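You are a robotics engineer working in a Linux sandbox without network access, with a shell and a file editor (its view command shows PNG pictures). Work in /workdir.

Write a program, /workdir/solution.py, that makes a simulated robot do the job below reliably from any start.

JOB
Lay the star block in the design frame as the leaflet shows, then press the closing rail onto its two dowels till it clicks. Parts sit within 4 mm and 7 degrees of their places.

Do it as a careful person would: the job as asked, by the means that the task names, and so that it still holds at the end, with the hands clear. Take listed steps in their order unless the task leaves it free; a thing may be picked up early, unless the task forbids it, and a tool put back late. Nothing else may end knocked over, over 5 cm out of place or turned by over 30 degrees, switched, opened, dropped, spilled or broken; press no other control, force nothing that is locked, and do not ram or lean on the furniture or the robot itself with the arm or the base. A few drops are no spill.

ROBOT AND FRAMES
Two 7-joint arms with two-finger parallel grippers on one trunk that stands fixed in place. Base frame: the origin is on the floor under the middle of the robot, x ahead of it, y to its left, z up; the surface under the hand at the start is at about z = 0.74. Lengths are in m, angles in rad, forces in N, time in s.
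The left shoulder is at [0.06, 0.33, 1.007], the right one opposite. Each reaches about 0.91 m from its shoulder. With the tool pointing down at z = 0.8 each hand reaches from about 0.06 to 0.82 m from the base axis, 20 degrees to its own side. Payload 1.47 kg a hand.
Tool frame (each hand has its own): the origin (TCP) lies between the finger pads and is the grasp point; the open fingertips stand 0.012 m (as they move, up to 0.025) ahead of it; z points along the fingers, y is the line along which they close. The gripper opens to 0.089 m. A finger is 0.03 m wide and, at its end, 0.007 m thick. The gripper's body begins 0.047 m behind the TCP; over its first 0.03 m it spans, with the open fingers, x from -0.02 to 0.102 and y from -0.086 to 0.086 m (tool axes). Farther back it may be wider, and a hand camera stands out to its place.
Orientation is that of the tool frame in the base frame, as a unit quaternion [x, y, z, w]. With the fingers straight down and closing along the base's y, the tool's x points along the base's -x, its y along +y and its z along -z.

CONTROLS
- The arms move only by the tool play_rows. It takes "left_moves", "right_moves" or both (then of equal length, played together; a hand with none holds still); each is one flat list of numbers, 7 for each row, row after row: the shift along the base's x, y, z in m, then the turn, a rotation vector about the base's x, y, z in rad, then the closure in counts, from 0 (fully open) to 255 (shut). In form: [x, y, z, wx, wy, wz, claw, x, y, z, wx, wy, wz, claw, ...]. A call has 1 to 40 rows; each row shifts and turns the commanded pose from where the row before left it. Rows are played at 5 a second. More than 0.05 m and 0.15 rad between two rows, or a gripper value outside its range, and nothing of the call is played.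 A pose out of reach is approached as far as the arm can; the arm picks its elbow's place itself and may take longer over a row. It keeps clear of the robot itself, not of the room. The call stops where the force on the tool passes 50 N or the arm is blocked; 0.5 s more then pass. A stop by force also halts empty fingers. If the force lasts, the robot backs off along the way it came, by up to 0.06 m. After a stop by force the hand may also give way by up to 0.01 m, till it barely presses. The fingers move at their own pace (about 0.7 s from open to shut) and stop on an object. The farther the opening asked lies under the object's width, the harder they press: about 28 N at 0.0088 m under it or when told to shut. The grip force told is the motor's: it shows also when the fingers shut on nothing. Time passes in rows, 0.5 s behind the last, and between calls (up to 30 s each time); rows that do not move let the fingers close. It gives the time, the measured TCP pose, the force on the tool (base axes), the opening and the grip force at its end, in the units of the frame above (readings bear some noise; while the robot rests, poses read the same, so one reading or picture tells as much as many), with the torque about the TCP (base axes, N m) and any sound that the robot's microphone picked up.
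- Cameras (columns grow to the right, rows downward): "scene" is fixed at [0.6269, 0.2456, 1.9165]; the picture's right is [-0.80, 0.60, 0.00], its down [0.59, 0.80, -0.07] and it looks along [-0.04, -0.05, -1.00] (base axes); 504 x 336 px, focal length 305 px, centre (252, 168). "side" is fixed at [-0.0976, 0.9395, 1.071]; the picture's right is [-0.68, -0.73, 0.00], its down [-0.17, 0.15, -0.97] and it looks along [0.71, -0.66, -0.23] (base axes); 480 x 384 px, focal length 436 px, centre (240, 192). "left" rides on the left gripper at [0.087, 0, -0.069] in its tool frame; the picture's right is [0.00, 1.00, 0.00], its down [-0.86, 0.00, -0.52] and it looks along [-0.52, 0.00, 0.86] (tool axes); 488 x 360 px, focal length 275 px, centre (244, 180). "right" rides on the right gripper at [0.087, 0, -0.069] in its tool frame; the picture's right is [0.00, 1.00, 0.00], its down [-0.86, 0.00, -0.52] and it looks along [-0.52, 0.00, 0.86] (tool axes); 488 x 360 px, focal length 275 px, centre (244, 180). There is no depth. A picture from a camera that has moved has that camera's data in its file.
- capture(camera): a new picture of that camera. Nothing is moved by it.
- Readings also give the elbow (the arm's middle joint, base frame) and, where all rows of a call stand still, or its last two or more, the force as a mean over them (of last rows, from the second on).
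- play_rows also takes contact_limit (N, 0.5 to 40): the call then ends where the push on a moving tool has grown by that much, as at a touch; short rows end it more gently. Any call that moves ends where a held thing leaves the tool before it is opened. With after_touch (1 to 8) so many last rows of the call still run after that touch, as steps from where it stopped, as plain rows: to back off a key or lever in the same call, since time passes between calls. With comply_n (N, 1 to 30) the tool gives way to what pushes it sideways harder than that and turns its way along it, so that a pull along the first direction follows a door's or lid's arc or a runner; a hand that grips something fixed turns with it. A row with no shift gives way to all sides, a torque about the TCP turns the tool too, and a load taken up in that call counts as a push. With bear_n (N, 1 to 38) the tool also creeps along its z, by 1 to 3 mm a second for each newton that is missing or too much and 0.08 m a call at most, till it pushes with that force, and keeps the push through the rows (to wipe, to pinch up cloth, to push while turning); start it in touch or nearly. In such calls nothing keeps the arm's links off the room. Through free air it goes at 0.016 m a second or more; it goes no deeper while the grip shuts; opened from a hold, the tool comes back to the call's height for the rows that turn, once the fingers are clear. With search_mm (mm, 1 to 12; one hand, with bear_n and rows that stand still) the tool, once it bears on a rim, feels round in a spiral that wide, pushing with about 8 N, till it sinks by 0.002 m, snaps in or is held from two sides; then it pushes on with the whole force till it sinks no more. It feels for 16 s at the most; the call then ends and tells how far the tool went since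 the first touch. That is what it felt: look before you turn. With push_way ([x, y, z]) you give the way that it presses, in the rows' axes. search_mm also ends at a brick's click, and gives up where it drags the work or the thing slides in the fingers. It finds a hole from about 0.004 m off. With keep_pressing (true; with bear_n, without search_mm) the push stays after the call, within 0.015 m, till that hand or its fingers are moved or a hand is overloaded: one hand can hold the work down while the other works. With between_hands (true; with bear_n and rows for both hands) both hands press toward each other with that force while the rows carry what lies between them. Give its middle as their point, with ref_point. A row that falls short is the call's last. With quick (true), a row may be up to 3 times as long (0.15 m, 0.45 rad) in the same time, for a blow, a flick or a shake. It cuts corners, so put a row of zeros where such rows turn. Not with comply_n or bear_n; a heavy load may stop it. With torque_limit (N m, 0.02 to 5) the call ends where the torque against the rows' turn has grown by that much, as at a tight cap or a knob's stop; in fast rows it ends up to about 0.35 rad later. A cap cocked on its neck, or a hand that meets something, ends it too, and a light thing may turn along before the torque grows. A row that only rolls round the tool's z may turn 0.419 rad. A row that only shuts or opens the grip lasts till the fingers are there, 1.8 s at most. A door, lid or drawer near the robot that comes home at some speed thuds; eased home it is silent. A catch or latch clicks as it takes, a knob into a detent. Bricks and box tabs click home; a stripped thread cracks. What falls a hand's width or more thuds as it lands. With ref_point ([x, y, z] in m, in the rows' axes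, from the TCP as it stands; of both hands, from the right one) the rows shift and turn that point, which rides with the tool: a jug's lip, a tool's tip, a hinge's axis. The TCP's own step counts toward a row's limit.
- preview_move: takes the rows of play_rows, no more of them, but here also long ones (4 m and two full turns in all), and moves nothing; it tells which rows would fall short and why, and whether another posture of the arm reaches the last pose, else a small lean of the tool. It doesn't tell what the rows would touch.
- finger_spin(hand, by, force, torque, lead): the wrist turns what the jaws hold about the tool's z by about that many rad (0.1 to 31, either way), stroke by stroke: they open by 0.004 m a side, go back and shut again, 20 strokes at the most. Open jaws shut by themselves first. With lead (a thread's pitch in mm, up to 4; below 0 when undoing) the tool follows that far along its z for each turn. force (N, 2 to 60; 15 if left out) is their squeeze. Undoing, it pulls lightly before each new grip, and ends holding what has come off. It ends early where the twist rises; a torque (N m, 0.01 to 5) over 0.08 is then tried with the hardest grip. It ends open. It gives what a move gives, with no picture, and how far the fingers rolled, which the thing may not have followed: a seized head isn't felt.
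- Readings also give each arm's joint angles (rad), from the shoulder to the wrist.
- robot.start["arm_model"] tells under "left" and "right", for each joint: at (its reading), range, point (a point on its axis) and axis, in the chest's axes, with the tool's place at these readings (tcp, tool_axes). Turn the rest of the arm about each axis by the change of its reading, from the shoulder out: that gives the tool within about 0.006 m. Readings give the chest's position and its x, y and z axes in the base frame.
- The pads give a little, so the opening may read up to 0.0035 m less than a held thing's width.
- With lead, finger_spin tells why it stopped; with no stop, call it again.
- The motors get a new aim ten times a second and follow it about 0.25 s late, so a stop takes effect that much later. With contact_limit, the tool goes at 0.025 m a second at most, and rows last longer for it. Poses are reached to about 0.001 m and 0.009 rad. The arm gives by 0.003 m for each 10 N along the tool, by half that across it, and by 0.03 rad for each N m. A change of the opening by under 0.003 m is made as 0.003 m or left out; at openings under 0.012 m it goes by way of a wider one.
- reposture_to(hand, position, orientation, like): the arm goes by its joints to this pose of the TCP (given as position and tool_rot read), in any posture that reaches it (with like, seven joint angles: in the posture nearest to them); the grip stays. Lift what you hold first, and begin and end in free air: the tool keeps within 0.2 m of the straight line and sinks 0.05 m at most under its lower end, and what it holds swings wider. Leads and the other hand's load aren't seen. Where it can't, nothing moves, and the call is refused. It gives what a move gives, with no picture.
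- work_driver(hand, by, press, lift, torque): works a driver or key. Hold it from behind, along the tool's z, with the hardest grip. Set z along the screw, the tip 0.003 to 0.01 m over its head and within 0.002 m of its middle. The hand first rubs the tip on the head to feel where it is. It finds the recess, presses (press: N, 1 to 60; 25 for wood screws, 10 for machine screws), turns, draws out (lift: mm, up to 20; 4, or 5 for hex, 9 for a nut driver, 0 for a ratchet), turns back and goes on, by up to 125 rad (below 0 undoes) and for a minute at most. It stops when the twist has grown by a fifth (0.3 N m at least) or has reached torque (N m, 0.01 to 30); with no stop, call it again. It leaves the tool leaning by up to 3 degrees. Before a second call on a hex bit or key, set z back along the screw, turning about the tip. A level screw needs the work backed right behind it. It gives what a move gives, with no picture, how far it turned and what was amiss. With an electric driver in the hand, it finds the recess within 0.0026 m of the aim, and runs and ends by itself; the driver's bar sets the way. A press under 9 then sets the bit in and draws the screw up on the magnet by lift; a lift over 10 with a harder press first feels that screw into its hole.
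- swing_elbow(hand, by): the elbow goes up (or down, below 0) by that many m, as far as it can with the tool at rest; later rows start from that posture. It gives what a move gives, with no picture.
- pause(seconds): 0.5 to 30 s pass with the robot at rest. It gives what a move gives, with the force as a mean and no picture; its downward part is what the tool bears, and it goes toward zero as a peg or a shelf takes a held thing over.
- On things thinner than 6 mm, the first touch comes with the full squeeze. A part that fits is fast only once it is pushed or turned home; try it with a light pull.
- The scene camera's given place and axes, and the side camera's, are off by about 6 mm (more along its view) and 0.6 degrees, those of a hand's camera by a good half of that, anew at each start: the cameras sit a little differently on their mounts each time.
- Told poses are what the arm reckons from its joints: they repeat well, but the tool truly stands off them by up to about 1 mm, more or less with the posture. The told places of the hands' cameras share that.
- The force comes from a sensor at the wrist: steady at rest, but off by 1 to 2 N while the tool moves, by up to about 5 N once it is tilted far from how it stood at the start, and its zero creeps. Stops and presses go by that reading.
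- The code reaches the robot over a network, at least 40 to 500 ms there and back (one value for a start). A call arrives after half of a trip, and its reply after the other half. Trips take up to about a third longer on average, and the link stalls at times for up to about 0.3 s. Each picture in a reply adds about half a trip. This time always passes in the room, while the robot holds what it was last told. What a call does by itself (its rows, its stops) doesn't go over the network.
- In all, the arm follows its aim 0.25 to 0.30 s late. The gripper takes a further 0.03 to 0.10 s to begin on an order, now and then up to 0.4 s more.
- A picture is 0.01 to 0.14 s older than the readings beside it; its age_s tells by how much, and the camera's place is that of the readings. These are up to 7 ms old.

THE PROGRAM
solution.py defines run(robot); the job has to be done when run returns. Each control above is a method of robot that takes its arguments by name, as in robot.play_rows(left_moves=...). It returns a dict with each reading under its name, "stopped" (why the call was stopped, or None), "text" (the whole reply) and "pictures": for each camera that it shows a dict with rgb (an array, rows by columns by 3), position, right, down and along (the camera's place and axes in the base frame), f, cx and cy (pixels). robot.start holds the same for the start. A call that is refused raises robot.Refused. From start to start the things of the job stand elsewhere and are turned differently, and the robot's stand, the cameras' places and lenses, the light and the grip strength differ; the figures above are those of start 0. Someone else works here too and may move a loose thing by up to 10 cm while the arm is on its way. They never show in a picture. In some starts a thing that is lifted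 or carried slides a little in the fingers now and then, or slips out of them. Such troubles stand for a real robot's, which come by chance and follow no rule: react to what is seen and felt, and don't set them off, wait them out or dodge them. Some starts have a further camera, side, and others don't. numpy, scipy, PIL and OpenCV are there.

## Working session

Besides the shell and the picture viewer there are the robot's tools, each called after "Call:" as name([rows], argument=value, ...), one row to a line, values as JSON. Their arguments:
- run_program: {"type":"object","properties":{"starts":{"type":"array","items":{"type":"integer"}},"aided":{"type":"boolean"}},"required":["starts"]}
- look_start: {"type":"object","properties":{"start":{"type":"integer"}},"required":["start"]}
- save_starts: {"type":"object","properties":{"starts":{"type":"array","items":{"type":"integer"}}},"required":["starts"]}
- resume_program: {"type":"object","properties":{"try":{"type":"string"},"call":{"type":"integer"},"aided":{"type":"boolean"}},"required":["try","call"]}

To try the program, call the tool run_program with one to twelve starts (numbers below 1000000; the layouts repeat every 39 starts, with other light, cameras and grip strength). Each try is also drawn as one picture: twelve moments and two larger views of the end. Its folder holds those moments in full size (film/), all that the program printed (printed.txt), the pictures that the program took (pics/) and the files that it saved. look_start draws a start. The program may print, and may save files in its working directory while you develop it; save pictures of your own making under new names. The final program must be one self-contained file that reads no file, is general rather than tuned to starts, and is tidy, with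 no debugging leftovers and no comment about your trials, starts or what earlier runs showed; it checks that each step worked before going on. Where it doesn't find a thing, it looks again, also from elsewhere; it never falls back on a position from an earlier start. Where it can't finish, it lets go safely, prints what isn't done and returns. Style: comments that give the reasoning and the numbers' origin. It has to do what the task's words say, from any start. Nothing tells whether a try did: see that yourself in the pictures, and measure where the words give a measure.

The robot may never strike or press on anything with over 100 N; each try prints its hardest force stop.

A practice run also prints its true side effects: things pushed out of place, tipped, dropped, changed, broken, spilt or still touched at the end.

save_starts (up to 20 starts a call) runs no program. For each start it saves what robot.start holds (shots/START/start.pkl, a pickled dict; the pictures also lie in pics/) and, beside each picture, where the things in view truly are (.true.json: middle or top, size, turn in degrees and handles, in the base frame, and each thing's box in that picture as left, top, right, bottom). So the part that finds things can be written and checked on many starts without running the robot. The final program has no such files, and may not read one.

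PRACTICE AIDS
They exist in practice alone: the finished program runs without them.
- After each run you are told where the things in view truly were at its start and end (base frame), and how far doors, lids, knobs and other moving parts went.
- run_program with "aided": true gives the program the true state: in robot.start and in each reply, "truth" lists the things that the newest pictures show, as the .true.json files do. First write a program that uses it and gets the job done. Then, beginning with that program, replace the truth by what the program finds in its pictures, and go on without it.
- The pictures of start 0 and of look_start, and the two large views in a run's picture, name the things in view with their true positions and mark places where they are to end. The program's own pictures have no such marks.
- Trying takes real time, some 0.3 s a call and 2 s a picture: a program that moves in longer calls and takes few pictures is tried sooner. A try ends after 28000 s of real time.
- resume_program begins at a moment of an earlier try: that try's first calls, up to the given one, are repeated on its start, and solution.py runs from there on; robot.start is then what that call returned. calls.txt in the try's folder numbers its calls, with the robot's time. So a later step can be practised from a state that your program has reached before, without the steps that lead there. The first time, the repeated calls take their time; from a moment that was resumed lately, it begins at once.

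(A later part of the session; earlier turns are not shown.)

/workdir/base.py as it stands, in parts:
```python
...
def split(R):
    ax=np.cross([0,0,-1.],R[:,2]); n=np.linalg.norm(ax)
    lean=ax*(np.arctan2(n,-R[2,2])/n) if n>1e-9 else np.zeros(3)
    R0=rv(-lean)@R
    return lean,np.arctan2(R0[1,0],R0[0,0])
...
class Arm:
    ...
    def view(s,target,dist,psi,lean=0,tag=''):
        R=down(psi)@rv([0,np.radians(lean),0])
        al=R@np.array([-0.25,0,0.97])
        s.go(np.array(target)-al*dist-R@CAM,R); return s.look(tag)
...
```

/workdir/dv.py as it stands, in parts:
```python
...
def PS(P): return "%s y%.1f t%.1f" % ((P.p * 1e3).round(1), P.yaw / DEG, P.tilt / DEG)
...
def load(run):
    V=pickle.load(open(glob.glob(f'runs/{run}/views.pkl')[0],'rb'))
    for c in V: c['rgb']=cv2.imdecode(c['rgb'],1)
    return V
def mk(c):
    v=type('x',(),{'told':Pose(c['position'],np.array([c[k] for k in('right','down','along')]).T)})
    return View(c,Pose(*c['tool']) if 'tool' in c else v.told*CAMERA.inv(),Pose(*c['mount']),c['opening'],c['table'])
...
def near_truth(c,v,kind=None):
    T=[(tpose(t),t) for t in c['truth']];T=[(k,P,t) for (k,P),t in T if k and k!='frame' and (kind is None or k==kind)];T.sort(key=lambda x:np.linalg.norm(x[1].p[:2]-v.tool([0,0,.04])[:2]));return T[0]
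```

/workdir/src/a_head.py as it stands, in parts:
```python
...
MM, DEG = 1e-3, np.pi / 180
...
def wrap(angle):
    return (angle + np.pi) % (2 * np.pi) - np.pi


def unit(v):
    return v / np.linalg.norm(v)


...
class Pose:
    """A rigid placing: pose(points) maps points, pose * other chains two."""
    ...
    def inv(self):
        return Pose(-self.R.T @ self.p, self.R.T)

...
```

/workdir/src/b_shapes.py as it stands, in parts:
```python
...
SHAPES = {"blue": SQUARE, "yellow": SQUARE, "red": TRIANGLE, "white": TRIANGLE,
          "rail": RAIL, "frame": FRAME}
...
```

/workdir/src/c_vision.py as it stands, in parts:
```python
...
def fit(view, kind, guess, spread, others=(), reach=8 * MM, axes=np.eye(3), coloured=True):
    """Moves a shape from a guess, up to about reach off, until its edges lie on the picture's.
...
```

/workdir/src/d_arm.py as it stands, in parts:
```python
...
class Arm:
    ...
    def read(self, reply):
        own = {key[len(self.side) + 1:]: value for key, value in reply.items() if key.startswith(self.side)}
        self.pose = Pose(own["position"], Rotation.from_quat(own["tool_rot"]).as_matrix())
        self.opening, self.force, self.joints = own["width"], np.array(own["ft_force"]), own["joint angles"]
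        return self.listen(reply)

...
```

```bash
cd /workdir && cat ed.py lg.sh sb.sh build.sh dv.py u2.py kin.py t9.py; ls runs | tail -30
```

```text
def sub(p,old,new):
    p='src/'+p;s=open(p).read(); assert s.count(old)>=1,(p,old); open(p,'w').write(s.replace(old,new))
def between(p,a,b,new):
    p='src/'+p;s=open(p).read(); i=s.index(a); j=s.index(b,i) if b else len(s); open(p,'w').write(s[:i]+new+s[j:])
#!/bin/bash
# lg.sh run from to : compact log
awk -v a=$2 -v b=$3 '$1>=a && $1<=b' runs/$1/log.txt | grep -v "CHECK\|fit blue\|fit red\|fit white\|fit yel\|fit frame\|find_things \[[bwy]\|find_things \[red\|park" | sed 's/ out 0.00 col 0.00 mark 0.00//; s/  */ /g; s/ err \[[^]]*\] [0-9.]*//; s/ share [0-9.]* n [0-9]*//g' | cut -c1-${4:-130} | awk '/ look /{printf "[%s]",$3;next}{print}'
#!/bin/bash
# sb.sh run [before] : context of setbacks
grep -B${2:-5} SETBACK runs/$1/log.txt | grep -v find_things | cut -c1-${3:-135} | sed 's/ out 0.00 col 0.00 mark 0.00//; s/  */ /g'
#!/bin/sh
cd /workdir
cat src/a_head.py src/b_shapes.py src/c_vision.py src/d_arm.py src/e_plan.py src/f_job.py > solution.py
[ "$1" = final ] || cat src/z_debug.py >> solution.py
python3 -m py_compile solution.py && wc -l solution.py
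import pickle,glob,time,sys
exec(''.join(open(f).read() for f in ['src/a_head.py','src/b_shapes.py','src/c_vision.py','src/d_arm.py','src/e_plan.py','src/f_job.py']))
from mont import mont
np.set_printoptions(suppress=True,linewidth=200,precision=3)
def draw(v,fits,scale=2,others=[]):
    im=cv2.resize(v.rgb[...,::-1].astype(np.uint8),None,fx=scale,fy=scale,interpolation=cv2.INTER_CUBIC)
    for f in fits:
        pass
        for p in (v.project(f.pose(f.points))+.5)*scale-.5: cv2.circle(im,tuple((p*16).astype(int)),14,(0,255,0),-1,cv2.LINE_AA,4)
    return im
def tpose(t):
    k=t['name'].split()[0];k={'closing':'rail','design':'frame'}.get(k,k)
    if k not in SHAPES: return None,None
    P=flat(*t['centre'],t['yaw']*DEG)
    if SHAPES[k] is TRIANGLE: P=P.shifted(P.R@[-.0122,-.0122,0])
    return k,P
def PS(P): return "%s y%.1f t%.1f" % ((P.p * 1e3).round(1), P.yaw / DEG, P.tilt / DEG)
Fit.__repr__ = lambda s: "%s %s sup %.2f out %.2f col %.2f mark %.2f share %.2f n %d" % (s.kind, PS(s.pose), s.support, s.outline, s.colour, s.mark, s.share, len(s.points))
def load(run):
    V=pickle.load(open(glob.glob(f'runs/{run}/views.pkl')[0],'rb'))
    for c in V: c['rgb']=cv2.imdecode(c['rgb'],1)
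    return V
def mk(c):
    v=type('x',(),{'told':Pose(c['position'],np.array([c[k] for k in('right','down','along')]).T)})
    return View(c,Pose(*c['tool']) if 'tool' in c else v.told*CAMERA.inv(),Pose(*c['mount']),c['opening'],c['table'])
def zoom(v,f,half=70,scale=3,gain=1):
    im=cv2.resize((v.rgb[...,::-1]*gain).clip(0,255).astype(np.uint8),None,fx=scale,fy=scale,interpolation=cv2.INTER_CUBIC)
    for p in (v.project(f.pose(f.points))+.5)*scale-.5: cv2.circle(im,tuple((p*16).astype(int)),14,(0,255,0),-1,cv2.LINE_AA,4)
    u=(v.project(f.pose(SHAPES[f.kind].face.mean(0)))*scale).astype(int);h=half*scale
    return np.pad(im,((h,h),(h,h),(0,0)))[max(u[1],0):u[1]+2*h,max(u[0],0):u[0]+2*h].copy()
def near_truth(c,v,kind=None):
    T=[(tpose(t),t) for t in c['truth']];T=[(k,P,t) for (k,P),t in T if k and k!='frame' and (kind is None or k==kind)];T.sort(key=lambda x:np.linalg.norm(x[1].p[:2]-v.tool([0,0,.04])[:2]));return T[0]
exec(open('dv.py').read())
V=load(sys.argv[1]);ims=[]
for i in map(int,sys.argv[2:]):
    c=V[i];v=mk(c);im=draw(v,[],1);ims.append(im)
mont(ims,3,'v/a.png',1,sys.argv[2:])
import pickle,numpy as np
from scipy.spatial.transform import Rotation as Rot
d=pickle.load(open('shots/0/start.pkl','rb'))
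def fk(m,q):
    R=np.eye(3);t=np.zeros(3);pts=[]
    for a,p,ax,qq in zip(m['at'],m['point'],m['axis'],q):
        pts.append(R@p+t)
        Q=Rot.from_rotvec(np.array(ax)/np.linalg.norm(ax)*(qq-a)).as_matrix()
        t=t+R@(p-Q@p);R=R@Q
    return R@m['tcp']+t,R@np.array(m['tool_axes']).T,np.array(pts)
if __name__=='__main__':
  for h in('left','right'):
    m=d['arm_model'][h]
    p,R,pts=fk(m,np.zeros(7));print(h,p.round(4),'\n',R.round(3),'\n',pts.round(4))
    for q4 in(-0.05,0,0.1,0.2,0.3,0.4,0.5,0.6,0.8,1,2,2.5,3):
        q=np.zeros(7);q[3]=q4;pts=fk(m,q)[2];print(q4,np.linalg.norm(pts[4]-pts[0]).round(4),end='; ')
    print()
exec(open('dv.py').read())
from st import truth
from types import SimpleNamespace as NS
print(CAMERA.R.T)
im=np.full((500,500,3),255,np.uint8)
for n,(k,P) in enumerate(SLOTS):
    q=footprint(SHAPES[k],P);uv=(250-q[:,::-1]*2200).astype(np.int32);cv2.fillPoly(im,[uv],{'blue':(255,120,0),'yellow':(0,220,255),'red':(0,0,255),'white':(200,200,200)}[k]);cv2.putText(im,str(n),tuple((250-P.p[1::-1]*2200).astype(int)),0,.6,(0,0,0),2)
cv2.imwrite('v/a.png',im)
for s in map(int,sys.argv[1:]):
    d=pickle.load(open(f'shots/{s}/start.pkl','rb'));d.setdefault('text','');arms=[Arm(NS(start=d),x) for x in('left','right')];T=truth(s);t0=time.time()
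    things=[];leaf=None
    for t in T:
        k,P=tpose(t)
        if k=='frame': F=flat(*P.p[:2],FLOOR_Z,P.yaw+np.pi/2)
        elif k: things.append(NS(kind=k,pose=P.raised(-.008 if k=='rail' else -.0113)))
        elif 'leaflet' in t['name']: leaf=flat(*t['centre'][:2],.74,(t['yaw']+90)*DEG)*flat(-.0965,0,0,0)
    fixed=[(FRAME,F)]+([(LEAFLET,leaf*LEAFLET_AXES)] if leaf else []);out=[]
    for k,S in SLOTS+[('rail',RAIL_PLACE)]:
        sh=SHAPES[k];goals=[(0,g) for g in sh.turns(F*S)];cands=[t for t in things if t.kind==k]
        if not cands: out.append(k[0]+'?');continue
        ob=lambda t:fixed+[(SHAPES[o.kind],o.pose) for o in things if o is not t]
        plans=[p for p in(choose_plan(arms,t,goals,ob(t),[]) for t in cands) if p];tag=''
        if not plans or min(p.cost for p in plans)>4:
            st=[(0,flat(.35,0 if k!='rail' else .2,.74,y)) for y in np.arange(0,360/sh.symmetry,45)*DEG];plans=[p for p in(choose_plan(arms,t,st,ob(t),[]) for t in cands) if p];tag='*'
        if not plans: out.append(k[0]+'!!'+str([t.pose.p[:2] for t in cands]));things.remove(cands[0]);continue
        p=min(plans,key=lambda p:p.cost);things.remove(p.thing);fixed.append((sh,F*S))
        if tag:
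            t=NS(kind=k,pose=p.goal);p2=choose_plan(arms,t,goals,ob(t)[:len(fixed)-1],[]);tag='*' if p2 and p2.cost<4 else '*!!'
        out.append('%s%s%d%s'%(k[:2] if k=='rail' else k[0],p.arm.side[0].upper(),round(p.grasp.pick.tilt/DEG),tag+('s%d'%round(p.grasp.roll/DEG) if p.grasp.roll else ''))+('(%.1f)'%p.cost if p.cost>2 else ''))
    print(s,'' if leaf else 'noleaf',*out,'%.0fs'%(time.time()-t0),flush=True)
015_start0
015_start16
015_start17
015_start18
015_start30
015_start5
016_start41
016_start42
016_start43
016_start45
016_start46
016_start48
016_start49
016_start50
016_start52
016_start54
016_start58
016_start59
017_start60
017_start61
017_start62
017_start63
017_start64
017_start65
017_start66
017_start67
017_start68
017_start70
017_start71
017_start72
```

View /workdir/start0/pics/000_scene.png

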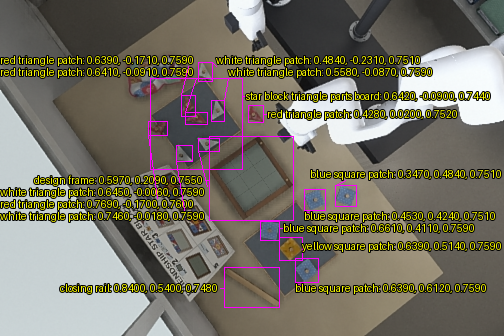

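```bash
cd /workdir && cat > x1.py <<'E'
import re,glob,sys,numpy as np
for f in sorted(glob.glob('runs/01[5-7]_*/log.txt')):
    L=open(f).read().splitlines();out=[];kind=None
    for i,l in enumerate(L):
        if ' PICK ' in l: kind=l.split()[2];picked=False
        if 'grip w' in l: picked=True
        if kind and 'feel' in l and picked:
            m=re.search(r'feel (\w+) \[([^\]]*)\]',l);e=[float(x) for x in m.group(2).split()]
            prev=L[i-1]
            if 'fit' in prev or 'look' in prev: out.append(kind[0 if kind!='rail' else 2]+('%.1f'%e[2] if m.group(1)=='TOUCH' else 'free'))
    print(f[5:-8],*out)
E
python3 x1.py
```

```text
015_start0 b3.9 b4.2 w3.9 r4.4 r2.6 w4.0 r4.2 y3.3 b4.0 b5.1 r4.3 w3.2 i16.0
015_start16 b3.6 b4.6 w2.9 r4.2 r2.6 w4.9 w5.4 y3.3 b3.5 b5.2 r3.4 w4.1 i12.6
015_start17 b4.0 b4.3 w3.6 r4.7 r3.1 w4.1 w3.0 r3.3 y3.0 b3.8 b4.8 r4.4 w3.6 i6.8
015_start18 b3.4 b4.3 w3.3 r4.0 r3.8 w2.6 w4.7 r3.9 y3.7 b3.4 b5.1 r5.3 w4.1 i12.1
015_start30 b3.6 b4.0 w2.6 r3.7 r3.3 w4.7 w4.0 r3.6 y3.6 b4.1 b5.1 r2.6 w2.7 i7.4
015_start5 b3.7 b4.8 w5.4 r4.2 r3.6 w4.8 w4.2 r3.5 y3.7 b3.7 b3.6 r4.0 w2.8 i12.8
016_start41 b3.4 b5.0 w4.1 r5.4 r4.6 w4.8 w4.7 r4.2 y3.6 b3.7 b4.3 r3.2 w4.2 i4.6 b4.5 w2.2 w2.3
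016_start42 b3.9 b4.1 w4.1 r3.9 r3.3 w4.0 w4.0 r3.7 y3.5 b5.8 b5.2 r4.5 w5.2 i5.2
016_start43 b3.7 b4.2 w2.3 r4.0 r3.2 w4.1 w4.9 r3.6 y3.4 b3.2 b4.7 r4.1 w3.5 i6.6
016_start45 b3.8 b4.2 w4.0 r3.0 r3.3 w4.6 w3.9 r3.7 y3.5 b3.9 b4.5 r3.5 w5.3 i11.8
016_start46 b3.4 b3.9 w3.9 r1.7 r3.9 w5.2 w3.9 r3.6 y3.5 b4.1 b4.2 r4.2 w3.1 i16.1
016_start48 b4.1 b4.4 w2.0 r4.6 r3.9 w4.2 w4.4 r4.3 y3.7 b4.2 b4.9 r5.0 w3.8
016_start49 b3.2 b4.8 wfree r3.0 r3.5 w5.2 r4.0 y3.9 b4.0 b4.1 r4.1 w4.4 i5.3
016_start50 b3.9 b4.2 w3.1 r3.0 r3.8 w4.4 w2.9 r5.2 y3.7 b3.8 b4.1 r3.8 w2.5 i16.7
016_start52 b4.1 b4.3 w3.6 r3.1 r3.3 w4.7 w4.0 r3.3 y3.5 b3.7 b4.8 r3.6 w2.1 i15.4
016_start54 b3.8 b4.2 w2.3 r4.5 r2.5 w4.2 w4.4 r3.2 y3.4 b3.7 b4.0 r4.1 w1.2 i13.5
016_start58 b4.2 b4.6 w3.7 r3.8 r4.0 w4.8 r3.8 y3.9 b4.6 b3.9 r3.0 w4.3 i13.5
016_start59 b4.4 b4.7 w3.9 r4.5 r4.0 w4.9 w5.6 r4.2 y4.0 b4.4 b4.2 r4.3 w4.2 i5.5
017_start60 b4.2 b4.0 w4.8 r4.7 r3.7 w4.5 w3.1 r3.6 y3.9 b4.3 b5.9 b6.0 b6.2 b6.2 b5.9 b4.4 r3.5 w3.7 i6.9
017_start61 b3.5 b3.9 w4.4 r5.9 r5.4 r3.6 w5.8 w5.6 r3.5 y3.5 b3.8 b4.5 r6.4 r6.3 r4.6 w4.5 i14.0
017_start62 b4.0 b4.3 w3.6 r3.1 r3.2 w3.7 w2.8 r3.3 y3.9 b5.1 b4.6 r4.1 w4.5 i4.7
017_start63 b3.5 b4.7 w2.9 r4.2 r4.5 w4.5 w4.5 r3.9 y3.3 b3.3 b4.6 r4.3 w4.3 i15.7 i15.7 i14.5 i14.3 i11.9 r9.7 r9.4 r8.9 r8.8 r9.3 r2.5 b4.5
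017_start64 b3.7 b4.6 w4.4 r3.0 r3.5 w4.4 w5.2 r4.9 y3.5 b3.9 b4.3 r6.4 r6.2 r6.3 r5.9 r5.8 r4.7 w7.4 w7.2 w7.7 w8.1 w8.2 w2.8 i7.6
017_start65 b4.1 b4.3 w4.4 r3.8 r3.1 w4.3 w3.3 r3.9 y3.5 b3.2 b4.4 r3.7 w4.6 i12.8
017_start66 b3.5 b4.1 wfree r4.4 r2.5 w4.8 w4.7 r3.1 y3.4 b3.5 b4.4 r5.1 w2.4 i13.2
017_start67 b4.0 r5.3 r3.5 w4.5 w2.4 r3.9 y3.5 b4.2 b5.2
017_start68 b3.6 b3.8 w3.9 r3.5 r3.8 w3.7 w5.0 r3.9 y3.8 b3.8 b4.5 r3.3 w3.7 i14.6
017_start70 b3.8 b3.6 w4.3 r4.1 r3.2 w3.4 w3.1 r3.7 y3.7 b3.7 b4.2 r4.5 w3.7 i7.2
017_start71 b3.7 b3.8 w4.2 r4.6 r4.7 w3.9 w4.6 r3.5 y3.3 b3.4 b4.8 r5.4 w5.6 i12.5
017_start72 b3.6 b4.8 w4.2 r5.5 r3.6 w4.5 w4.8 r3.3 y3.6 b3.7 b5.0 r4.7 w3.9 i15.9
```

```bash
cd /workdir && ./lg.sh 017_start64 0 2000 150 | grep -n "LAY 1[12]" ; grep -n "does not go" runs/017_start64/log.txt; python3 - <<'E'
exec(open('dv.py').read())
V=load('017_start64')
print(V[60]['truth'][:2])
E
awk '/LAY 12/{f=1} f' runs/017_start64/log.txt | grep -v "find_things\|CHECK" | head -75 | cut -c1-150 | sed 's/ out 0.00 col 0.00 mark 0.00//; s/  */ /g'
```

```text
241:[78] 442.1 LAY 11 red loose rwr
289:[92] 541.7 LAY 11 red loose rwr
311:[100] 582.2 LAY 12 white loose rw
348:[112] 650.0 LAY 12 white loose rw
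462: 497.7 SETBACK the red part does not go into its place
595: 626.8 SETBACK the white part does not go into its place
[{'name': 'design frame', 'centre': [0.649, 0.165, 0.755], 'size': [0.232, 0.232, 0.031], 'yaw': -92.0, 'tilt': 0, 'foot_top_z': [0.74, 0.771]}, {'name': 'yellow square patch', 'centre': [0.697, 0.466, 0.759], 'size': [0.062, 0.062, 0.023], 'yaw': -90.0, 'tilt': 0, 'foot_top_z': [0.748, 0.771]}]
 582.2 LAY 12 white loose rw
 586.5 move right [698.5 -42.2 867.1] y12.1 t25.2 err [ 1. -0.2 1.4] 0.3 w 28.8
 586.5 look 101 right
 586.5 PICK white right cost 0.2 pitch 25 twist -11>59 roll 0 [737.7 -31. 752.9] y-92.7 t1.2 to [570.2 154.9 759.5] y-2.2 t0.0
 589.4 move right [721.8 -33.1 818.7] y12.6 t24.6 err [-0.6 0. -0.9] 0.5 w 28.8
 589.4 look 102 right
 589.4 fit_loose white [738.1 -30.9 752.3] y-92.6 t0.7 sup 0.92 out 1.00 col 1.00 mark 1.00 share 0.86 n 63
 593.4 feel free [ 0.2 -0.2 -0.7] F [-0.9 -1. -0.4] w 28.8
 594.9 grip w 13.9 [-0.9 -1. -0.4]
 596.4 move right [734.6 -31.9 830.8] y12.2 t25.0 err [-0. 0.1 0.6] 0.3 w 13.9
 596.4 look 103 right
 596.4 fit_held white [738.3 -31.1 792.8] y-92.8 t0.4 sup 0.81 out 0.97 col 1.00 mark 1.00 share 0.39 n 37
 600.7 move right [566.4 152.6 831.6] y102.7 t25.6 err [ 0.1 0.2 -0.2] 0.2 w 13.9
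 600.7 look 104 right
 600.7 fit_held white [564.8 158.1 793.8] y-1.3 t2.6 sup 0.71 out 0.91 col 0.99 mark 0.99 share 0.41 n 36
 600.7 fit frame [647.8 165.3 759.8] y-2.0 t0.0 sup 0.77 share 0.00 n 112
 602.9 move right [566.5 152.4 810.5] y102.5 t23.4 err [-0.4 0.5 -0.6] 0.2 w 13.9
 602.9 look 105 right
 602.9 fit_held white [565.1 157.1 772.1] y-2.6 t1.0 sup 0.82 out 0.88 col 0.99 mark 1.00 share 0.40 n 35
 602.9 fit frame [647.7 165.5 759.7] y-2.0 t0.1 sup 0.83 share 0.00 n 85
 604.9 move right [566.5 153. 810.5] y103.2 t22.5 err [ 0.1 -0.2 0.2] 0.1 w 13.9
 604.9 look 106 right
 604.9 fit_held white [566. 156.4 772.9] y-2.1 t0.4 sup 0.82 out 0.88 col 1.00 mark 1.00 share 0.40 n 34
 604.9 fit frame [648.1 165.3 759.9] y-1.9 t0.0 sup 0.77 share 0.00 n 91
 608.1 feel TOUCH [0.6 0.3 7.4] F [-0.7 -0.6 -1.1] w 13.9
 609.5 move right [566.7 152.6 810.7] y103.5 t22.7 err [-0.5 -0.4 -0.1] 0.5 w 13.9
 609.5 look 107 right
 609.5 fit_held white [565.8 156.1 772.8] y-1.6 t0.5 sup 0.83 out 0.91 col 1.00 mark 1.00 share 0.40 n 33
 609.5 fit frame [647.8 165.4 759.9] y-2.0 t0.0 sup 0.79 out 0.00 col 0.05 mark 0.00 share 0.00 n 89
 612.8 feel TOUCH [ 0.3 -0.3 7.2] F [-0.9 -0.7 -1.4] w 13.9
 614.2 move right [567.6 152.7 810.7] y103.0 t22.1 err [-0.6 -0.2 0.4] 0.4 w 13.9
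 614.2 look 108 right
 614.2 fit_held white [567.1 156.5 773.7] y-2.3 t0.9 sup 0.83 out 0.91 col 0.99 mark 0.99 share 0.39 n 34
 614.2 fit frame [648. 165.3 760.1] y-1.9 t0.0 sup 0.75 share 0.00 n 92
 617.4 feel TOUCH [-0.3 -0.3 7.7] F [-1. -0.6 -1.3] w 13.9
 618.9 move right [565.3 154.1 810.6] y103.4 t21.3 err [ 0.5 -0. 0. ] 0.3 w 13.9
 618.9 look 109 right
 618.9 fit_held white [565.7 157.7 773.2] y-1.1 t1.0 sup 0.80 out 0.91 col 0.99 mark 1.00 share 0.41 n 34
 618.9 fit frame [647.7 165.3 760. ] y-2.0 t0.0 sup 0.76 share 0.00 n 86
 622.2 feel TOUCH [0.7 0.2 8.1] F [-1. -0.8 -1.2] w 13.9
 623.6 move right [564.6 151.6 810.3] y102.7 t21.3 err [-0.5 -0.3 -0. ] 0.3 w 13.9
 623.6 look 110 right
 623.6 fit_held white [564.7 155. 772.9] y-1.8 t1.1 sup 0.74 out 0.91 col 0.99 mark 1.00 share 0.41 n 35
 623.6 fit frame [647.8 165.5 759.9] y-1.9 t0.0 sup 0.77 share 0.01 n 83
 626.8 feel TOUCH [-0.2 0.2 8.2] F [-1.1 -0.7 -1.1] w 13.9
 626.8 SETBACK the white part does not go into its place
 626.8 FREE
 628.3 move right [564.1 151.4 830.4] y102.8 t21.4 err [-0.1 0.3 0.5] 0.0 w 13.9
 630.7 move right [408.9 45.8 830.3] y102.9 t21.9 err [ 0.2 -0.4 -0.4] 0.4 w 13.9
 635.1 feel TOUCH [ 0.2 -0.5 9.2] F [-0.9 -0.3 -1.8] w 13.9
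 638.4 move right [408.1 11.4 866.8] y102.7 t22.2 err [-0.3 0.7 -0.2] 0.5 w 20.8
 638.4 look 111 right
 638.4 INSPECT
 638.4 park right [-0. 0.1 0.7 2.4 0.5 0.5 -1.5]
 644.1 move right [ 330. -560. 1050.] y-40.4 t0.0 err [ 0.2 -0.6 1.4] 0.2 w 20.8
 650.0 move left [614.6 174.2 923.7] y-15.7 t20.0 err [-0.6 -0.1 0.5] 0.2 w 88.3
 650.0 look 112 left
 650.0 fit frame [648.9 164.6 759.4] y-2.2 t0.2 sup 0.75 share 0.06 n 246
 650.0 fit blue [714.6 226.3 759.6] y-2.3 t0.7 sup 0.96 out 0.99 col 0.95 mark 1.00 share 1.00 n 97
 650.0 fit blue [709.4 97.5 760.4] y-2.3 t0.7 sup 0.88 out 1.00 col 0.96 mark 1.00 share 1.00 n 78
 650.0 fit white [725.9 174.5 759.5] y178.2 t0.0 sup 0.93 out 1.00 col 0.98 mark 1.00 share 1.00 n 85
 650.0 fit red [698.8 149. 759.3] y-3.0 t0.3 sup 0.77 out 0.96 col 0.99 mark 1.00 share 1.00 n 81
 650.0 fit red [663.6 216.1 759.7] y87.1 t1.2 sup 0.64 out 1.00 col 0.99 mark 1.00 share 1.00 n 84
 650.0 fit white [639.1 242.7 759.1] y-92.2 t0.3 sup 0.89 out 0.97 col 0.99 mark 1.00 share 1.00 n 68
 650.0 fit white [659.6 86. 759.6] y87.9 t0.3 sup 0.92 out 0.98 col 0.99 mark 1.00 share 1.00 n 67
 650.0 fit red [634.2 112.7 759.7] y-93.3 t0.6 sup 0.66 out 0.99 col 0.99 mark 1.00 share 1.00 n 85
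 650.0 fit yellow [649.1 164.6 759.8] y-1.8 t0.3 sup 0.92 out 0.90 col 0.92 mark 1.00 share 1.00 n 92
 650.0 fit blue [588. 230.7 759.4] y-2.5 t0.6 sup 0.89 out 1.00 col 0.95 mark 1.00 share 1.00 n 98
 650.0 fit blue [582.3 102.4 759.7] y-2.4 t0.4 sup 0.93 out 1.00 col 0.94 mark 1.00 share 1.00 n 78
 650.0 fit red [599.9 178.9 759.4] y178.2 t0.5 sup 0.87 out 1.00 col 1.00 mark 1.00 share 1.00 n 86
 650.0 LAY 12 white loose rw
 655.6 move left [385.4 57. 867.5] y-17.2 t15.0 err [-0.1 1. -0.3] 0.2 w 29.3
 655.6 look 113 left
 655.6 PICK white left cost 0.1 pitch 15 twist 22>2 roll 0 [411.1 48.2 742.9] y-2.3 t0.3 to [570.2 154.9 759.5] y-2.2 t0.0
 659.0 move left [402. 51.4 809.4] y-17.2 t14.8 err [-0.6 0. -0.5] 0.4 w 29.3
```

```bash
cd /workdir && cat > x2.py <<'E'
exec(open('dv.py').read())
V=load(sys.argv[1])
for i in map(int,sys.argv[2:]):
    c=V[i];v=mk(c);k,P,t=near_truth(c,v,c['load']);print(i,t['name'],t['centre'],t['yaw'],'tilt',t['tilt'],t['foot_top_z'],'| tool',PS(v.tool))
E
python3 x2.py 017_start64 102 103 104 105 106 107 108 109 110 111;  python3 u2.py 017_start64 103 106 110
```

```text
102 white triangle patch [0.75, -0.043, 0.759] -93.0 tilt 0 [0.748, 0.771] | tool [721.2 -33.1 817.8] y12.4 t24.2
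103 white triangle patch [0.749, -0.043, 0.8] -93.0 tilt 1 [0.789, 0.812] | tool [734.6 -31.8 831.4] y12.1 t25.2
104 white triangle patch [0.578, 0.168, 0.801] -2.0 tilt 1 [0.789, 0.813] | tool [566.5 152.8 831.4] y102.8 t25.6
105 white triangle patch [0.579, 0.167, 0.779] -3.0 tilt 2 [0.766, 0.792] | tool [566.1 152.9 809.9] y102.4 t23.2
106 white triangle patch [0.579, 0.167, 0.78] -2.0 tilt 3 [0.767, 0.794] | tool [566.6 152.8 810.7] y103.2 t22.6
107 white triangle patch [0.579, 0.167, 0.78] -2.0 tilt 3 [0.767, 0.793] | tool [566.2 152.2 810.6] y103.2 t22.3
108 white triangle patch [0.58, 0.167, 0.781] -2.0 tilt 4 [0.768, 0.794] | tool [567.  152.5 811.1] y103.0 t22.1
109 white triangle patch [0.579, 0.168, 0.781] -2.0 tilt 3 [0.767, 0.794] | tool [565.8 154.1 810.6] y103.5 t21.0
110 white triangle patch [0.578, 0.165, 0.78] -3.0 tilt 4 [0.766, 0.794] | tool [564.1 151.3 810.3] y102.7 t21.1
111 white triangle patch [0.423, 0.06, 0.752] -3.0 tilt 0 [0.74, 0.763] | tool [407.8  12.1 866.6] y103.1 t21.9
```

View /workdir/v/a.png

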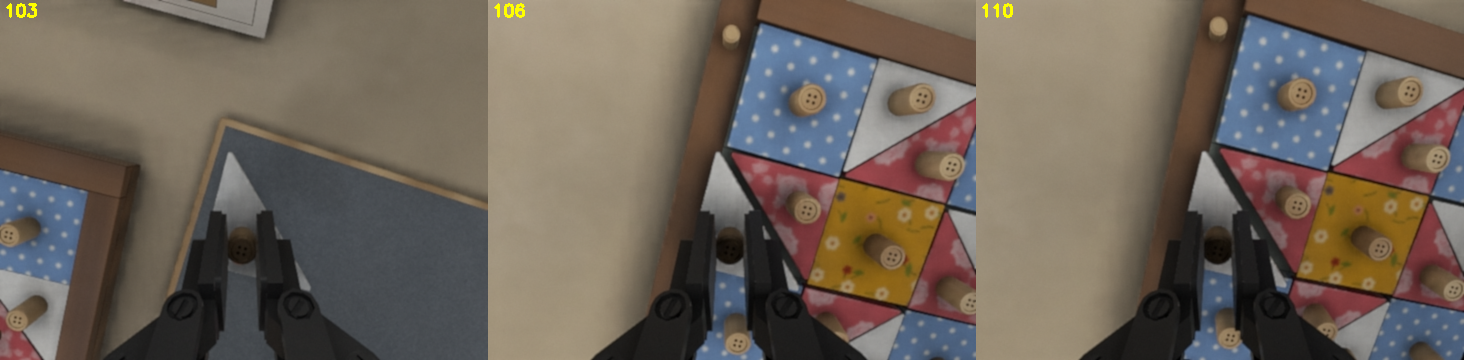

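```bash
cd /workdir && cat > x3.py <<'E'
exec(open('dv.py').read())
rows=[]
for f in sorted(glob.glob('runs/01[5-7]_*')):
    run=f[5:];V=load(run);h0=None;prev=None
    for i,c in enumerate(V):
        if not c['load'] or c['load']=='rail' or not c['truth']: h0=None;continue
        tool=Pose(*c['tool']);held=Pose(*c['held'])
        if h0 is None: h0=held;n=0
        n+=1
        if i+1>=len(V) or not V[i+1]['load']: fitted=None
        else: fitted=tool*Pose(*V[i+1]['held'])
        v=type('v',(),{'tool':tool})
        try: k,P,t=near_truth(c,v,c['load'])
        except Exception: continue
        if np.linalg.norm(P.p[:2]-(tool*held).p[:2])>0.015: continue
        rows.append((run,i,n,c['load'],t['tilt'],(tool*h0).tilt/DEG,fitted.tilt/DEG if fitted else np.nan,(t['foot_top_z'][0]-(tool*h0).p[2])*1e3))
pickle.dump(rows,open('x3.pkl','wb'))
a=np.array([r[4:] for r in rows]);print(len(a))
d0=np.abs(a[:,0]-a[:,1]);d1=np.abs(a[:,0]-a[:,2])
for nm,d in(('aspicked',d0),('fitted',d1)):
    d=d[~np.isnan(d)];print(nm,np.percentile(d,[50,75,90,95,99,100]).round(1))
for r in rows:
    if abs(r[4]-r[5])>2.2 or abs(r[4]-r[6])>2.2: print(*r[:5],'%.1f %.1f %.1f'%r[5:])
E
python3 x3.py | head -120
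```

```text
1334
aspicked [0.5 0.7 0.9 1.2 2.2 3.2]
fitted [0.5 0.7 1.1 1.9 3.5 7. ]
015_start0 91 1 red 3 0.2 3.0 -5.6
015_start0 92 2 red 0 2.9 0.5 -2.2
015_start0 93 3 red 0 3.2 nan -1.5
015_start16 63 1 red 1 0.1 4.4 -1.3
015_start17 59 2 red 0 0.6 2.8 -0.9
015_start5 53 1 white 1 0.2 3.3 -1.7
015_start5 61 3 red 0 0.5 2.2 -1.5
015_start5 94 3 white 1 0.6 4.1 -1.8
016_start41 130 2 white 3 2.9 0.3 -2.8
016_start42 29 2 white 0 0.8 2.7 -1.2
016_start45 39 1 red 0 0.1 2.6 -2.5
016_start46 61 2 red 4 2.9 1.3 -3.4
016_start48 29 3 white 1 0.6 4.6 -1.7
016_start48 41 1 red 1 0.0 5.1 -2.4
016_start48 81 1 blue 3 0.4 2.3 -2.9
016_start48 83 3 blue 0 2.5 nan -0.6
016_start50 57 1 white 1 0.2 4.1 -0.2
016_start50 98 1 white 1 0.3 7.5 -0.2
016_start50 99 2 white 7 7.6 4.6 -3.8
016_start52 22 1 blue 3 0.1 2.0 -8.3
016_start52 24 3 blue 0 3.0 nan -6.9
016_start52 95 2 white 1 1.2 4.2 -2.4
016_start54 27 1 white 0 0.2 2.3 -3.3
016_start54 46 1 white 1 0.5 3.8 -3.4
016_start54 92 3 white 4 4.8 1.0 -5.5
016_start59 34 4 white 0 2.3 nan -2.4
017_start60 54 3 white 1 3.6 nan -1.1
017_start60 61 4 red 1 1.6 3.3 -1.1
017_start61 88 2 red 0 1.0 3.8 -0.5
017_start62 58 1 red 1 0.5 3.6 -2.1
017_start62 89 3 red 1 1.0 5.2 -1.0
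017_start63 29 3 white 1 3.5 nan -2.7
017_start63 218 6 red 1 3.5 0.7 -3.0
017_start63 220 8 red 2 4.8 nan -3.4
017_start63 230 2 red 1 0.5 3.3 -0.8
017_start64 97 3 red 0 0.7 4.2 -3.0
017_start64 106 4 white 3 3.1 0.4 -5.8
017_start64 107 5 white 3 3.7 0.5 -5.7
017_start64 108 6 white 4 4.5 0.9 -5.2
017_start64 109 7 white 3 5.2 1.0 -5.7
017_start65 57 1 red 0 0.3 2.8 -1.9
017_start66 39 1 red 0 0.4 2.7 -1.1
017_start66 90 3 white 1 1.1 4.3 -1.4
017_start67 51 1 white 1 0.2 5.8 -2.0
017_start70 33 1 red 0 0.4 7.0 -1.5
017_start70 45 1 white 1 0.1 3.2 -0.9
017_start71 52 1 white 1 0.1 5.3 -2.0
017_start72 45 1 white 1 0.2 6.4 -2.9
017_start72 58 1 red 0 0.3 2.4 -2.1
017_start72 94 1 white 1 0.2 3.4 -1.4
```

```bash
cd /workdir && cat > x4.py <<'E'
exec(open('dv.py').read())
rows=[]
def held(view,kind,guess,tilt):
    across, upright = view.tool.R[:, 1], guess.R[:, 2]
    axes = np.c_[unit(np.cross(across, upright)), across, upright]
    return fit(view,kind,guess,(3,.5,2,min(tilt,1),tilt,8),reach=6*MM,axes=axes)
for f in sorted(glob.glob(sys.argv[1])):
    run=f[5:];V=load(run);h0=None
    for i,c in enumerate(V):
        if not c['load'] or c['load']=='rail' or not c['truth']: h0=None;continue
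        tool=Pose(*c['tool'])
        if h0 is None: h0=Pose(*c['held']);n=0
        n+=1
        if n>3: continue
        v=mk(c)
        try: k,P,t=near_truth(c,v,c['load'])
        except Exception: continue
        if np.linalg.norm(P.p[:2]-(tool*h0).p[:2])>0.015: continue
        a=held(v,k,tool*h0,.3);b=held(v,k,tool*h0,6);h0=tool.inv()*a.pose
        rows.append((run,i,n,k,t['tilt'],a.pose.tilt/DEG,b.pose.tilt/DEG,a.score,b.score,*((a.pose.p-P.p)[:2]*1e3),*((b.pose.p-P.p)[:2]*1e3),(a.pose.p[2]-t['foot_top_z'][0])*1e3,(b.pose.p[2]-t['foot_top_z'][0])*1e3,wrap((a.pose.yaw-P.yaw)*SHAPES[k].symmetry)/DEG/SHAPES[k].symmetry,wrap((b.pose.yaw-P.yaw)*SHAPES[k].symmetry)/DEG/SHAPES[k].symmetry))
pickle.dump(rows,open(sys.argv[2],'wb'))
E
(python3 x4.py 'runs/01[56]_*' x4a.pkl & python3 x4.py 'runs/017_*' x4b.pkl; wait); cat > x5.py <<'E'
import pickle,numpy as np
np.set_printoptions(suppress=True,precision=2,linewidth=200)
R=pickle.load(open('x4a.pkl','rb'))+pickle.load(open('x4b.pkl','rb'))
for ks in(('blue','yellow'),('red','white')):
    a=np.array([r[4:] for r in R if r[3] in ks]);print(ks,len(a))
    P=[50,90,99,100]
    print(' tilt err tight',np.percentile(abs(a[:,1]-a[:,0]),P),'loose',np.percentile(abs(a[:,2]-a[:,0]),P))
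    print(' score loose-tight',np.percentile(a[:,4]-a[:,3],[1,10,50,90,99,100]),'tight score',np.percentile(a[:,3],[0,1,10,50]))
    print(' xy tight',np.percentile(np.hypot(a[:,5],a[:,6]),P),'loose',np.percentile(np.hypot(a[:,7],a[:,8]),P))
    print(' z tight',np.percentile(a[:,9],[0,10,50,90,100]),'loose',np.percentile(a[:,10],[0,10,50,90,100]))
    print(' yaw tight',np.percentile(abs(a[:,11]),P),'loose',np.percentile(abs(a[:,12]),P))
for r in R:
    if r[8]-r[7]>.07 or abs(r[5]-r[4])>2: print(*r[:5],np.array(r[5:]))
E
python3 x5.py
```

```text
('blue', 'yellow') 461
 tilt err tight [0.39 0.74 1.46 2.78] loose [0.38 0.7  0.96 1.5 ]
 score loose-tight [-0.04 -0.01  0.    0.02  0.06  0.1 ] tight score [1.4  1.49 1.58 1.68]
 xy tight [1.   1.71 2.24 2.74] loose [0.99 1.68 2.38 2.94]
 z tight [-0.54  0.58  1.26  2.09  3.24] loose [-0.63  0.56  1.3   2.17  3.47]
 yaw tight [0.25 0.62 0.95 0.97] loose [0.24 0.63 0.94 1.04]
('red', 'white') 742
 tilt err tight [0.49 0.9  1.81 2.88] loose [ 0.46  0.98  5.84 14.45]
 score loose-tight [-0.22 -0.02  0.01  0.05  0.11  0.22] tight score [1.17 1.4  1.53 1.68]
 xy tight [1.25 2.08 2.86 7.03] loose [1.25 2.12 2.85 6.69]
 z tight [-5.52  0.73  2.04  3.52  7.01] loose [-2.05  0.54  1.84  3.41  7.39]
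 yaw tight [0.3  0.77 1.23 1.73] loose [0.31 0.8  1.59 3.57]
015_start0 91 1 red 3 [ 0.35  3.12  1.71  1.74  0.05  0.48  0.95  0.56  4.93  5.55 -0.02  0.48]
015_start0 92 2 red 0 [ 2.65  0.33  1.81  1.71 -0.21  0.25  0.27  0.01  2.22  1.62  0.31  0.34]
015_start0 93 3 red 0 [ 2.88  0.43  1.79  1.71 -0.28 -0.16  0.18 -0.31  2.22  1.66  0.22  0.2 ]
015_start0 99 3 white 2 [2.81 0.2  1.66 1.74 0.2  1.9  0.16 2.08 4.35 3.07 0.84 0.69]
015_start16 40 2 red 2 [ 0.55  1.74  1.56  1.65 -0.37  0.75 -0.55  1.17  3.06  1.83 -0.76 -0.43]
015_start16 51 1 white 1 [ 0.26  1.26  1.66  1.78  0.99  0.91  1.12  0.89  3.91  4.91 -0.54 -0.55]
015_start16 89 1 red 1 [ 0.4   1.67  1.74  1.92  1.78 -0.62  2.17 -0.32  3.17  3.02 -0.19 -0.77]
015_start17 78 1 blue 0 [ 0.1   0.69  1.63  1.71  0.29 -0.44  0.23 -0.45  1.26  1.33 -0.1  -0.07]
015_start30 41 3 red 0 [ 2.09  1.1   1.62  1.83 -0.05  0.97  0.43  1.29  1.34  1.54  1.13  0.59]
015_start5 93 2 white 2 [ 0.95  1.69  1.5   1.67 -0.79  2.01 -0.96  1.35  3.24  1.58  0.28  0.37]
016_start41 121 3 white 4 [ 2.97  1.4   1.7   1.77 -1.01 -0.3  -0.91 -0.16  3.12  2.32  0.15 -0.12]
016_start43 34 2 red 1 [ 0.84  0.62  1.61  1.72 -0.72  1.79 -0.48  1.88  2.11  2.15  0.06 -0.21]
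016_start45 40 2 red 2 [ 2.49  0.26  1.58  1.65 -0.07 -1.2  -0.1  -0.86  2.08  1.39  0.18 -0.69]
016_start48 41 1 red 1 [ 0.19  3.58  1.64  1.74  1.76  0.11  1.49 -0.03  2.5   0.99  0.    0.66]
016_start48 81 1 blue 3 [0.77 2.06 1.61 1.66 1.6  0.66 1.39 0.74 2.7  2.7  0.96 0.55]
016_start49 27 1 white 1 [ 0.46  0.71  1.48  1.56  1.06  0.39  1.26  0.64  2.22  2.58 -0.44 -0.52]
016_start49 28 2 white 1 [ 0.56  0.94  1.5   1.57  1.19  0.52  1.09  0.26  0.53  0.29 -0.25 -0.39]
016_start50 90 1 red 1 [ 0.23  1.44  1.68  1.75  0.07  1.36 -0.06  1.31  1.67  1.26 -0.09 -0.  ]
016_start52 22 1 blue 3 [ 0.22  1.83  1.44  1.5   1.23 -0.01  1.13 -0.01  2.36  2.46 -0.38  0.14]
016_start52 24 3 blue 0 [ 2.12  0.97  1.71  1.73  1.2   0.73  1.43  0.59  1.07  1.12 -0.35  0.17]
016_start52 29 2 white 0 [ 0.97  1.68  1.64  1.75  1.29  0.36  1.06 -0.    1.6  -0.08  0.13  0.15]
016_start52 76 1 blue 2 [0.21 1.79 1.57 1.65 1.1  1.33 1.34 1.39 2.01 1.75 0.16 0.13]
016_start52 77 2 blue 0 [1.52 0.34 1.58 1.67 0.92 0.96 1.23 0.99 1.38 1.24 0.11 0.13]
016_start52 78 3 blue 1 [0.73 0.66 1.72 1.79 1.98 0.95 2.35 0.99 1.18 1.12 0.64 0.64]
016_start52 88 1 red 1 [ 0.21  0.96  1.57  1.66 -0.1   1.38  0.26  0.73  0.43  1.15 -0.24 -0.08]
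016_start54 48 3 white 3 [ 2.91  0.91  1.78  1.86  1.3  -1.08  1.23 -1.18  5.4   4.73 -0.53 -0.19]
016_start54 84 1 red 1 [ 0.29  1.51  1.47  1.57  1.38  0.92  1.3   0.74  1.54  1.08 -0.68 -0.59]
016_start54 85 2 red 0 [ 0.99  0.73  1.54  1.62  0.9   0.79  1.01  1.06  0.64  0.76 -0.36 -0.8 ]
016_start58 129 1 red 1 [ 0.23  1.68  1.54  1.62 -1.6  -0.33 -1.72 -0.07  1.32  0.62 -0.49 -1.1 ]
016_start59 32 2 white 2 [ 0.25  1.77  1.59  1.66  1.32 -0.04  1.16 -0.16  3.67  2.38 -0.36 -0.5 ]
016_start59 92 1 red 1 [ 0.12  1.31  1.7   1.78  0.6  -1.51  0.95 -1.45  2.23  1.63  0.41  0.08]
016_start59 93 2 red 1 [ 1.27  0.32  1.64  1.72  0.84 -1.56  1.29 -1.64  3.36  3.48 -0.13 -0.44]
016_start59 94 3 red 1 [ 1.54  0.56  1.64  1.73  0.4  -1.75  0.67 -1.85  4.17  3.24  0.37  0.13]
017_start60 54 3 white 1 [ 3.13  1.46  1.65  1.66 -1.15 -0.99 -1.22 -0.8   3.25  2.23 -0.48 -0.18]
017_start61 27 1 white 1 [ 0.27  1.31  1.56  1.69  0.22  0.81  0.8  -0.12  5.5   2.87  0.   -0.23]
017_start63 215 3 red 0 [ 1.68  0.08  1.55  1.64 -0.07  0.78  0.33  0.59  3.06  1.71 -0.14 -0.23]
017_start64 97 3 red 0 [ 0.36  4.9   1.28  1.38 -0.83 -1.47 -1.66 -0.53  4.39  3.26 -0.6  -1.29]
017_start64 104 2 white 1 [ 0.71  2.49  1.48  1.63  0.05  1.69 -0.47  1.9   5.29  4.83  1.44  0.82]
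017_start65 83 3 red 0 [ 0.33  0.22  1.39  1.47  0.   -1.32  0.05 -1.3   1.05  1.62  0.34  0.36]
017_start66 28 2 white 0 [ 0.68  0.56  1.61  1.71 -0.91 -0.76 -1.08 -1.16  1.68  0.58 -0.16 -0.11]
017_start66 47 3 white 1 [ 0.07  0.65  1.68  1.8   1.3  -0.85  1.17 -0.91  3.08  2.9   0.16  0.07]
017_start66 89 2 white 1 [ 0.78  1.01  1.54  1.65  0.36  3.22  0.54  1.92  4.58  2.33 -0.66  0.18]
017_start67 51 1 white 1 [ 0.03  1.58  1.51  1.6  -0.25  0.41 -0.12  0.48  1.62  1.02  0.67  0.58]
017_start70 39 1 red 0 [0.2  0.69 1.63 1.71 1.54 0.45 1.68 0.41 1.83 2.   0.32 0.14]
017_start70 85 3 red 0 [ 0.46  0.97  1.85  1.93  0.47  0.12  0.48  0.13  2.62  2.84 -0.2  -0.25]
017_start72 83 1 red 1 [0.12 1.52 1.78 1.87 0.54 1.28 0.83 1.37 2.63 1.82 0.06 0.06]
017_start72 90 3 red 1 [ 2.16  1.56  1.61  1.73 -1.06  0.07 -0.83  0.07  4.14  3.81  0.33  0.06]
```

```bash
cd /workdir && ls runs/017_start67 runs/017_start63 | head -30; grep -n "reposture" runs/017_start67/calls.txt | head -12 | cut -c1-250; grep -n "FLIPPED" runs/01[67]*/log.txt | cut -c1-150 | head -20
```

```text
runs/017_start63:
calls.txt
film
film.png
log.txt
pics
printed.txt
solution.py
views.pkl

runs/017_start67:
calls.txt
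film
film.png
log.txt
pics
printed.txt
solution.py
views.pkl
276:276 484.6 s reposture_to
runs/016_start59/log.txt:502: 538.9   park right FLIPPED [ 0.1  0.8  0.1  1.6  0.4 -0.1 -0.5]
runs/017_start64/log.txt:468: 509.2   park right FLIPPED [ 0.3  0.3  0.4  2.3 -1.1 -0.1  0.7]
runs/017_start67/log.txt:443: 417.2   park left FLIPPED [-0.2  1.3  0.5  0.8 -3.  -1.7  0.8]
runs/017_start67/log.txt:506: 479.2   park left FLIPPED [-2.7 -0.5  1.5  1.8 -2.6 -1.4  2.6]
```

```bash
cd /workdir && head -c 1500 runs/017_start67/printed.txt; echo; sed -n '270,282p' runs/017_start67/calls.txt; ./lg.sh 017_start67 365 500 140 | grep -v "fit_\|find_" | head -70
```

```text
Looking again: the left hand fell short of its aim.
Looking again: it found no way there; nothing moved.
Looking again: it found no way there; nothing moved.
Looking again: it found no way there; nothing moved.
Looking again: it found no way there; nothing moved.
Looking again: it found no way there; nothing moved.
Looking again: it found no way there; nothing moved.
Looking again: it found no way there; nothing moved.
Looking again: it found no way there; nothing moved.
Looking again: it found no way there; nothing moved.
Looking again: it found no way there; nothing moved.
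Looking again: it found no way there; nothing moved.
Looking again: it found no way there; nothing moved.
Looking again: it found no way there; nothing moved.
Looking again: it found no way there; nothing moved.
Looking again: it found no way there; nothing moved.
Looking again: it found no way there; nothing moved.
Looking again: it found no way there; nothing moved.
Looking again: it found no way there; nothing moved.
Looking again: it found no way there; nothing moved.
Looking again: it found no way there; nothing moved.
Looking again: it found no way there; nothing moved.
Looking again: it found no way there; nothing moved.
Looking again: it found no way there; nothing moved.
Looking again: it found no way there; nothing moved.
Looking again: it found no way there; nothing moved.
Looking again: it found no way there; nothing moved.
Looking again: it found no way there; nothing moved.
Looking again: it
270 465.8 s play_rows
271 467.3 s play_rows
272 476.3 s play_rows
273 477.5 s play_rows
274 479.2 s play_rows
275 480.4 s play_rows
276 484.6 s reposture_to
 366.7 move right [319.4 309.2 867. ] y87.0 t15.2 w 28.9
[75] 366.7 PICK blue right cost 0.1 pitch 15 twist 18>-20 roll 0 [319.7 333.4 742.2] y56.9 t0.3 to [492.7 155.6 758.7] y-1.2 t0.0
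 368.8 move right [319.4 323.8 808.8] y86.9 t14.7 w 28.9
 372.6 feel free [-0.7 -0.5 -0.7] F [-0.1 0.5 0. ] w 28.9
 373.9 grip w 14.1 [-0.2 0.4 0.5]
 375.4 move right [318.8 330.9 829.8] y86.8 t15.2 w 14.1
 378.4 move right [489.1 157.7 830.6] y28.4 t14.4 w 14.1
 380.1 move right [488.6 157. 808.7] y28.4 t14.3 w 14.1
 383.0 feel TOUCH [1.1 0.3 5.2] F [-0.2 0.7 0.3] w 14.1
 384.9 feel free [-0.3 0.1 -0.3] F [-0.1 3.2 -0.1] w 14.1
 384.9 slid [-0.1 0.3 2.4]
 387.8 move right [471.2 142.6 884.4] y28.6 t14.9 w 20.7
[80] 387.8 LAY 11 red loose wrr
 392.6 move right [ 330. -560. 1050.] y-40.4 t0.0 w 20.7
 397.3 move left [708.2 -86.2 842.3] y15.3 t44.9 w 28.9
[81] 397.3 PICK red left cost 1.7 pitch 45 twist 45>-125 roll 0 [780.2 -66.9 741.6] y-29.9 t0.6 to [507.4 232. 758.7] y178.8 t0.0
 399.9 move left [750.2 -74.7 800.3] y15.3 t45.5 w 28.9
 403.4 feel free [ 0.4 -0.3 0.2] F [-0.3 0.5 0.5] w 28.9
 404.9 grip w 14.1 [-0.3 0.6 0.7]
 406.4 move left [772. -69.7 831. ] y15.6 t45.0 w 14.1
 407.9 move left [742. -67.6 831. ] y15.4 t45.1 w 14.1
 412.9 move left [508.9 237.2 831.9] y-136.0 t44.0 w 14.1
 415.8 SETBACK the left hand fell short of its aim
 415.8 FREE
 417.2 move left [506.6 236.6 830.6] y-135.8 t44.6 w 14.1
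 423.3 move left [ 330. 560. 1050.] y40.4 t0.0 w 14.1
 423.3 FREE
 424.7 move left [ 329.2 561. 1049.4] y40.3 t0.3 w 14.1
 424.7 FREE
 426.2 move left [ 329.1 561.2 1049.5] y40.3 t0.2 w 14.1
 426.2 FREE
 427.7 move left [ 329.1 561.2 1049.5] y40.3 t0.2 w 14.1
 427.7 FREE
 429.2 move left [ 329.1 561.2 1049.5] y40.3 t0.2 w 14.1
 429.2 FREE
 430.8 move left [ 329.1 561.2 1049.5] y40.3 t0.2 w 14.1
 430.8 FREE
 432.3 move left [ 329.1 561.2 1049.5] y40.3 t0.2 w 14.1
 432.3 FREE
 433.8 move left [ 329.1 561.2 1049.5] y40.3 t0.2 w 14.1
 433.8 FREE
 435.3 move left [ 329.1 561.2 1049.5] y40.3 t0.2 w 14.1
 435.3 FREE
 436.9 move left [ 329.1 561.2 1049.5] y40.3 t0.2 w 14.1
 436.9 FREE
 438.4 move left [ 329.1 561.2 1049.5] y40.3 t0.2 w 14.1
 438.4 FREE
 439.9 move left [ 329.1 561.2 1049.5] y40.3 t0.2 w 14.1
 439.9 FREE
 441.4 move left [ 329.1 561.2 1049.5] y40.3 t0.2 w 14.1
 441.4 FREE
 443.0 move left [ 329.1 561.2 1049.5] y40.3 t0.2 w 14.1
 443.0 FREE
 444.5 move left [ 329.1 561.2 1049.5] y40.3 t0.2 w 14.1
 444.5 FREE
 446.0 move left [ 329.1 561.2 1049.5] y40.3 t0.2 w 14.1
 446.0 FREE
 447.5 move left [ 329.1 561.2 1049.5] y40.3 t0.2 w 14.1
 447.5 FREE
 449.0 move left [ 329.1 561.2 1049.5] y40.3 t0.2 w 14.1
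 449.0 FREE
 450.6 move left [ 329.1 561.2 1049.5] y40.3 t0.2 w 14.1
 450.6 FREE
 452.1 move left [ 329.1 561.2 1049.5] y40.3 t0.2 w 14.1
 452.1 FREE
 453.6 move left [ 329.1 561.2 1049.5] y40.3 t0.2 w 14.1
 453.6 FREE
 455.1 move left [ 329.1 561.2 1049.5] y40.3 t0.2 w 14.1
 455.1 FREE
 456.6 move left [ 329.1 561.2 1049.5] y40.3 t0.2 w 14.1
```

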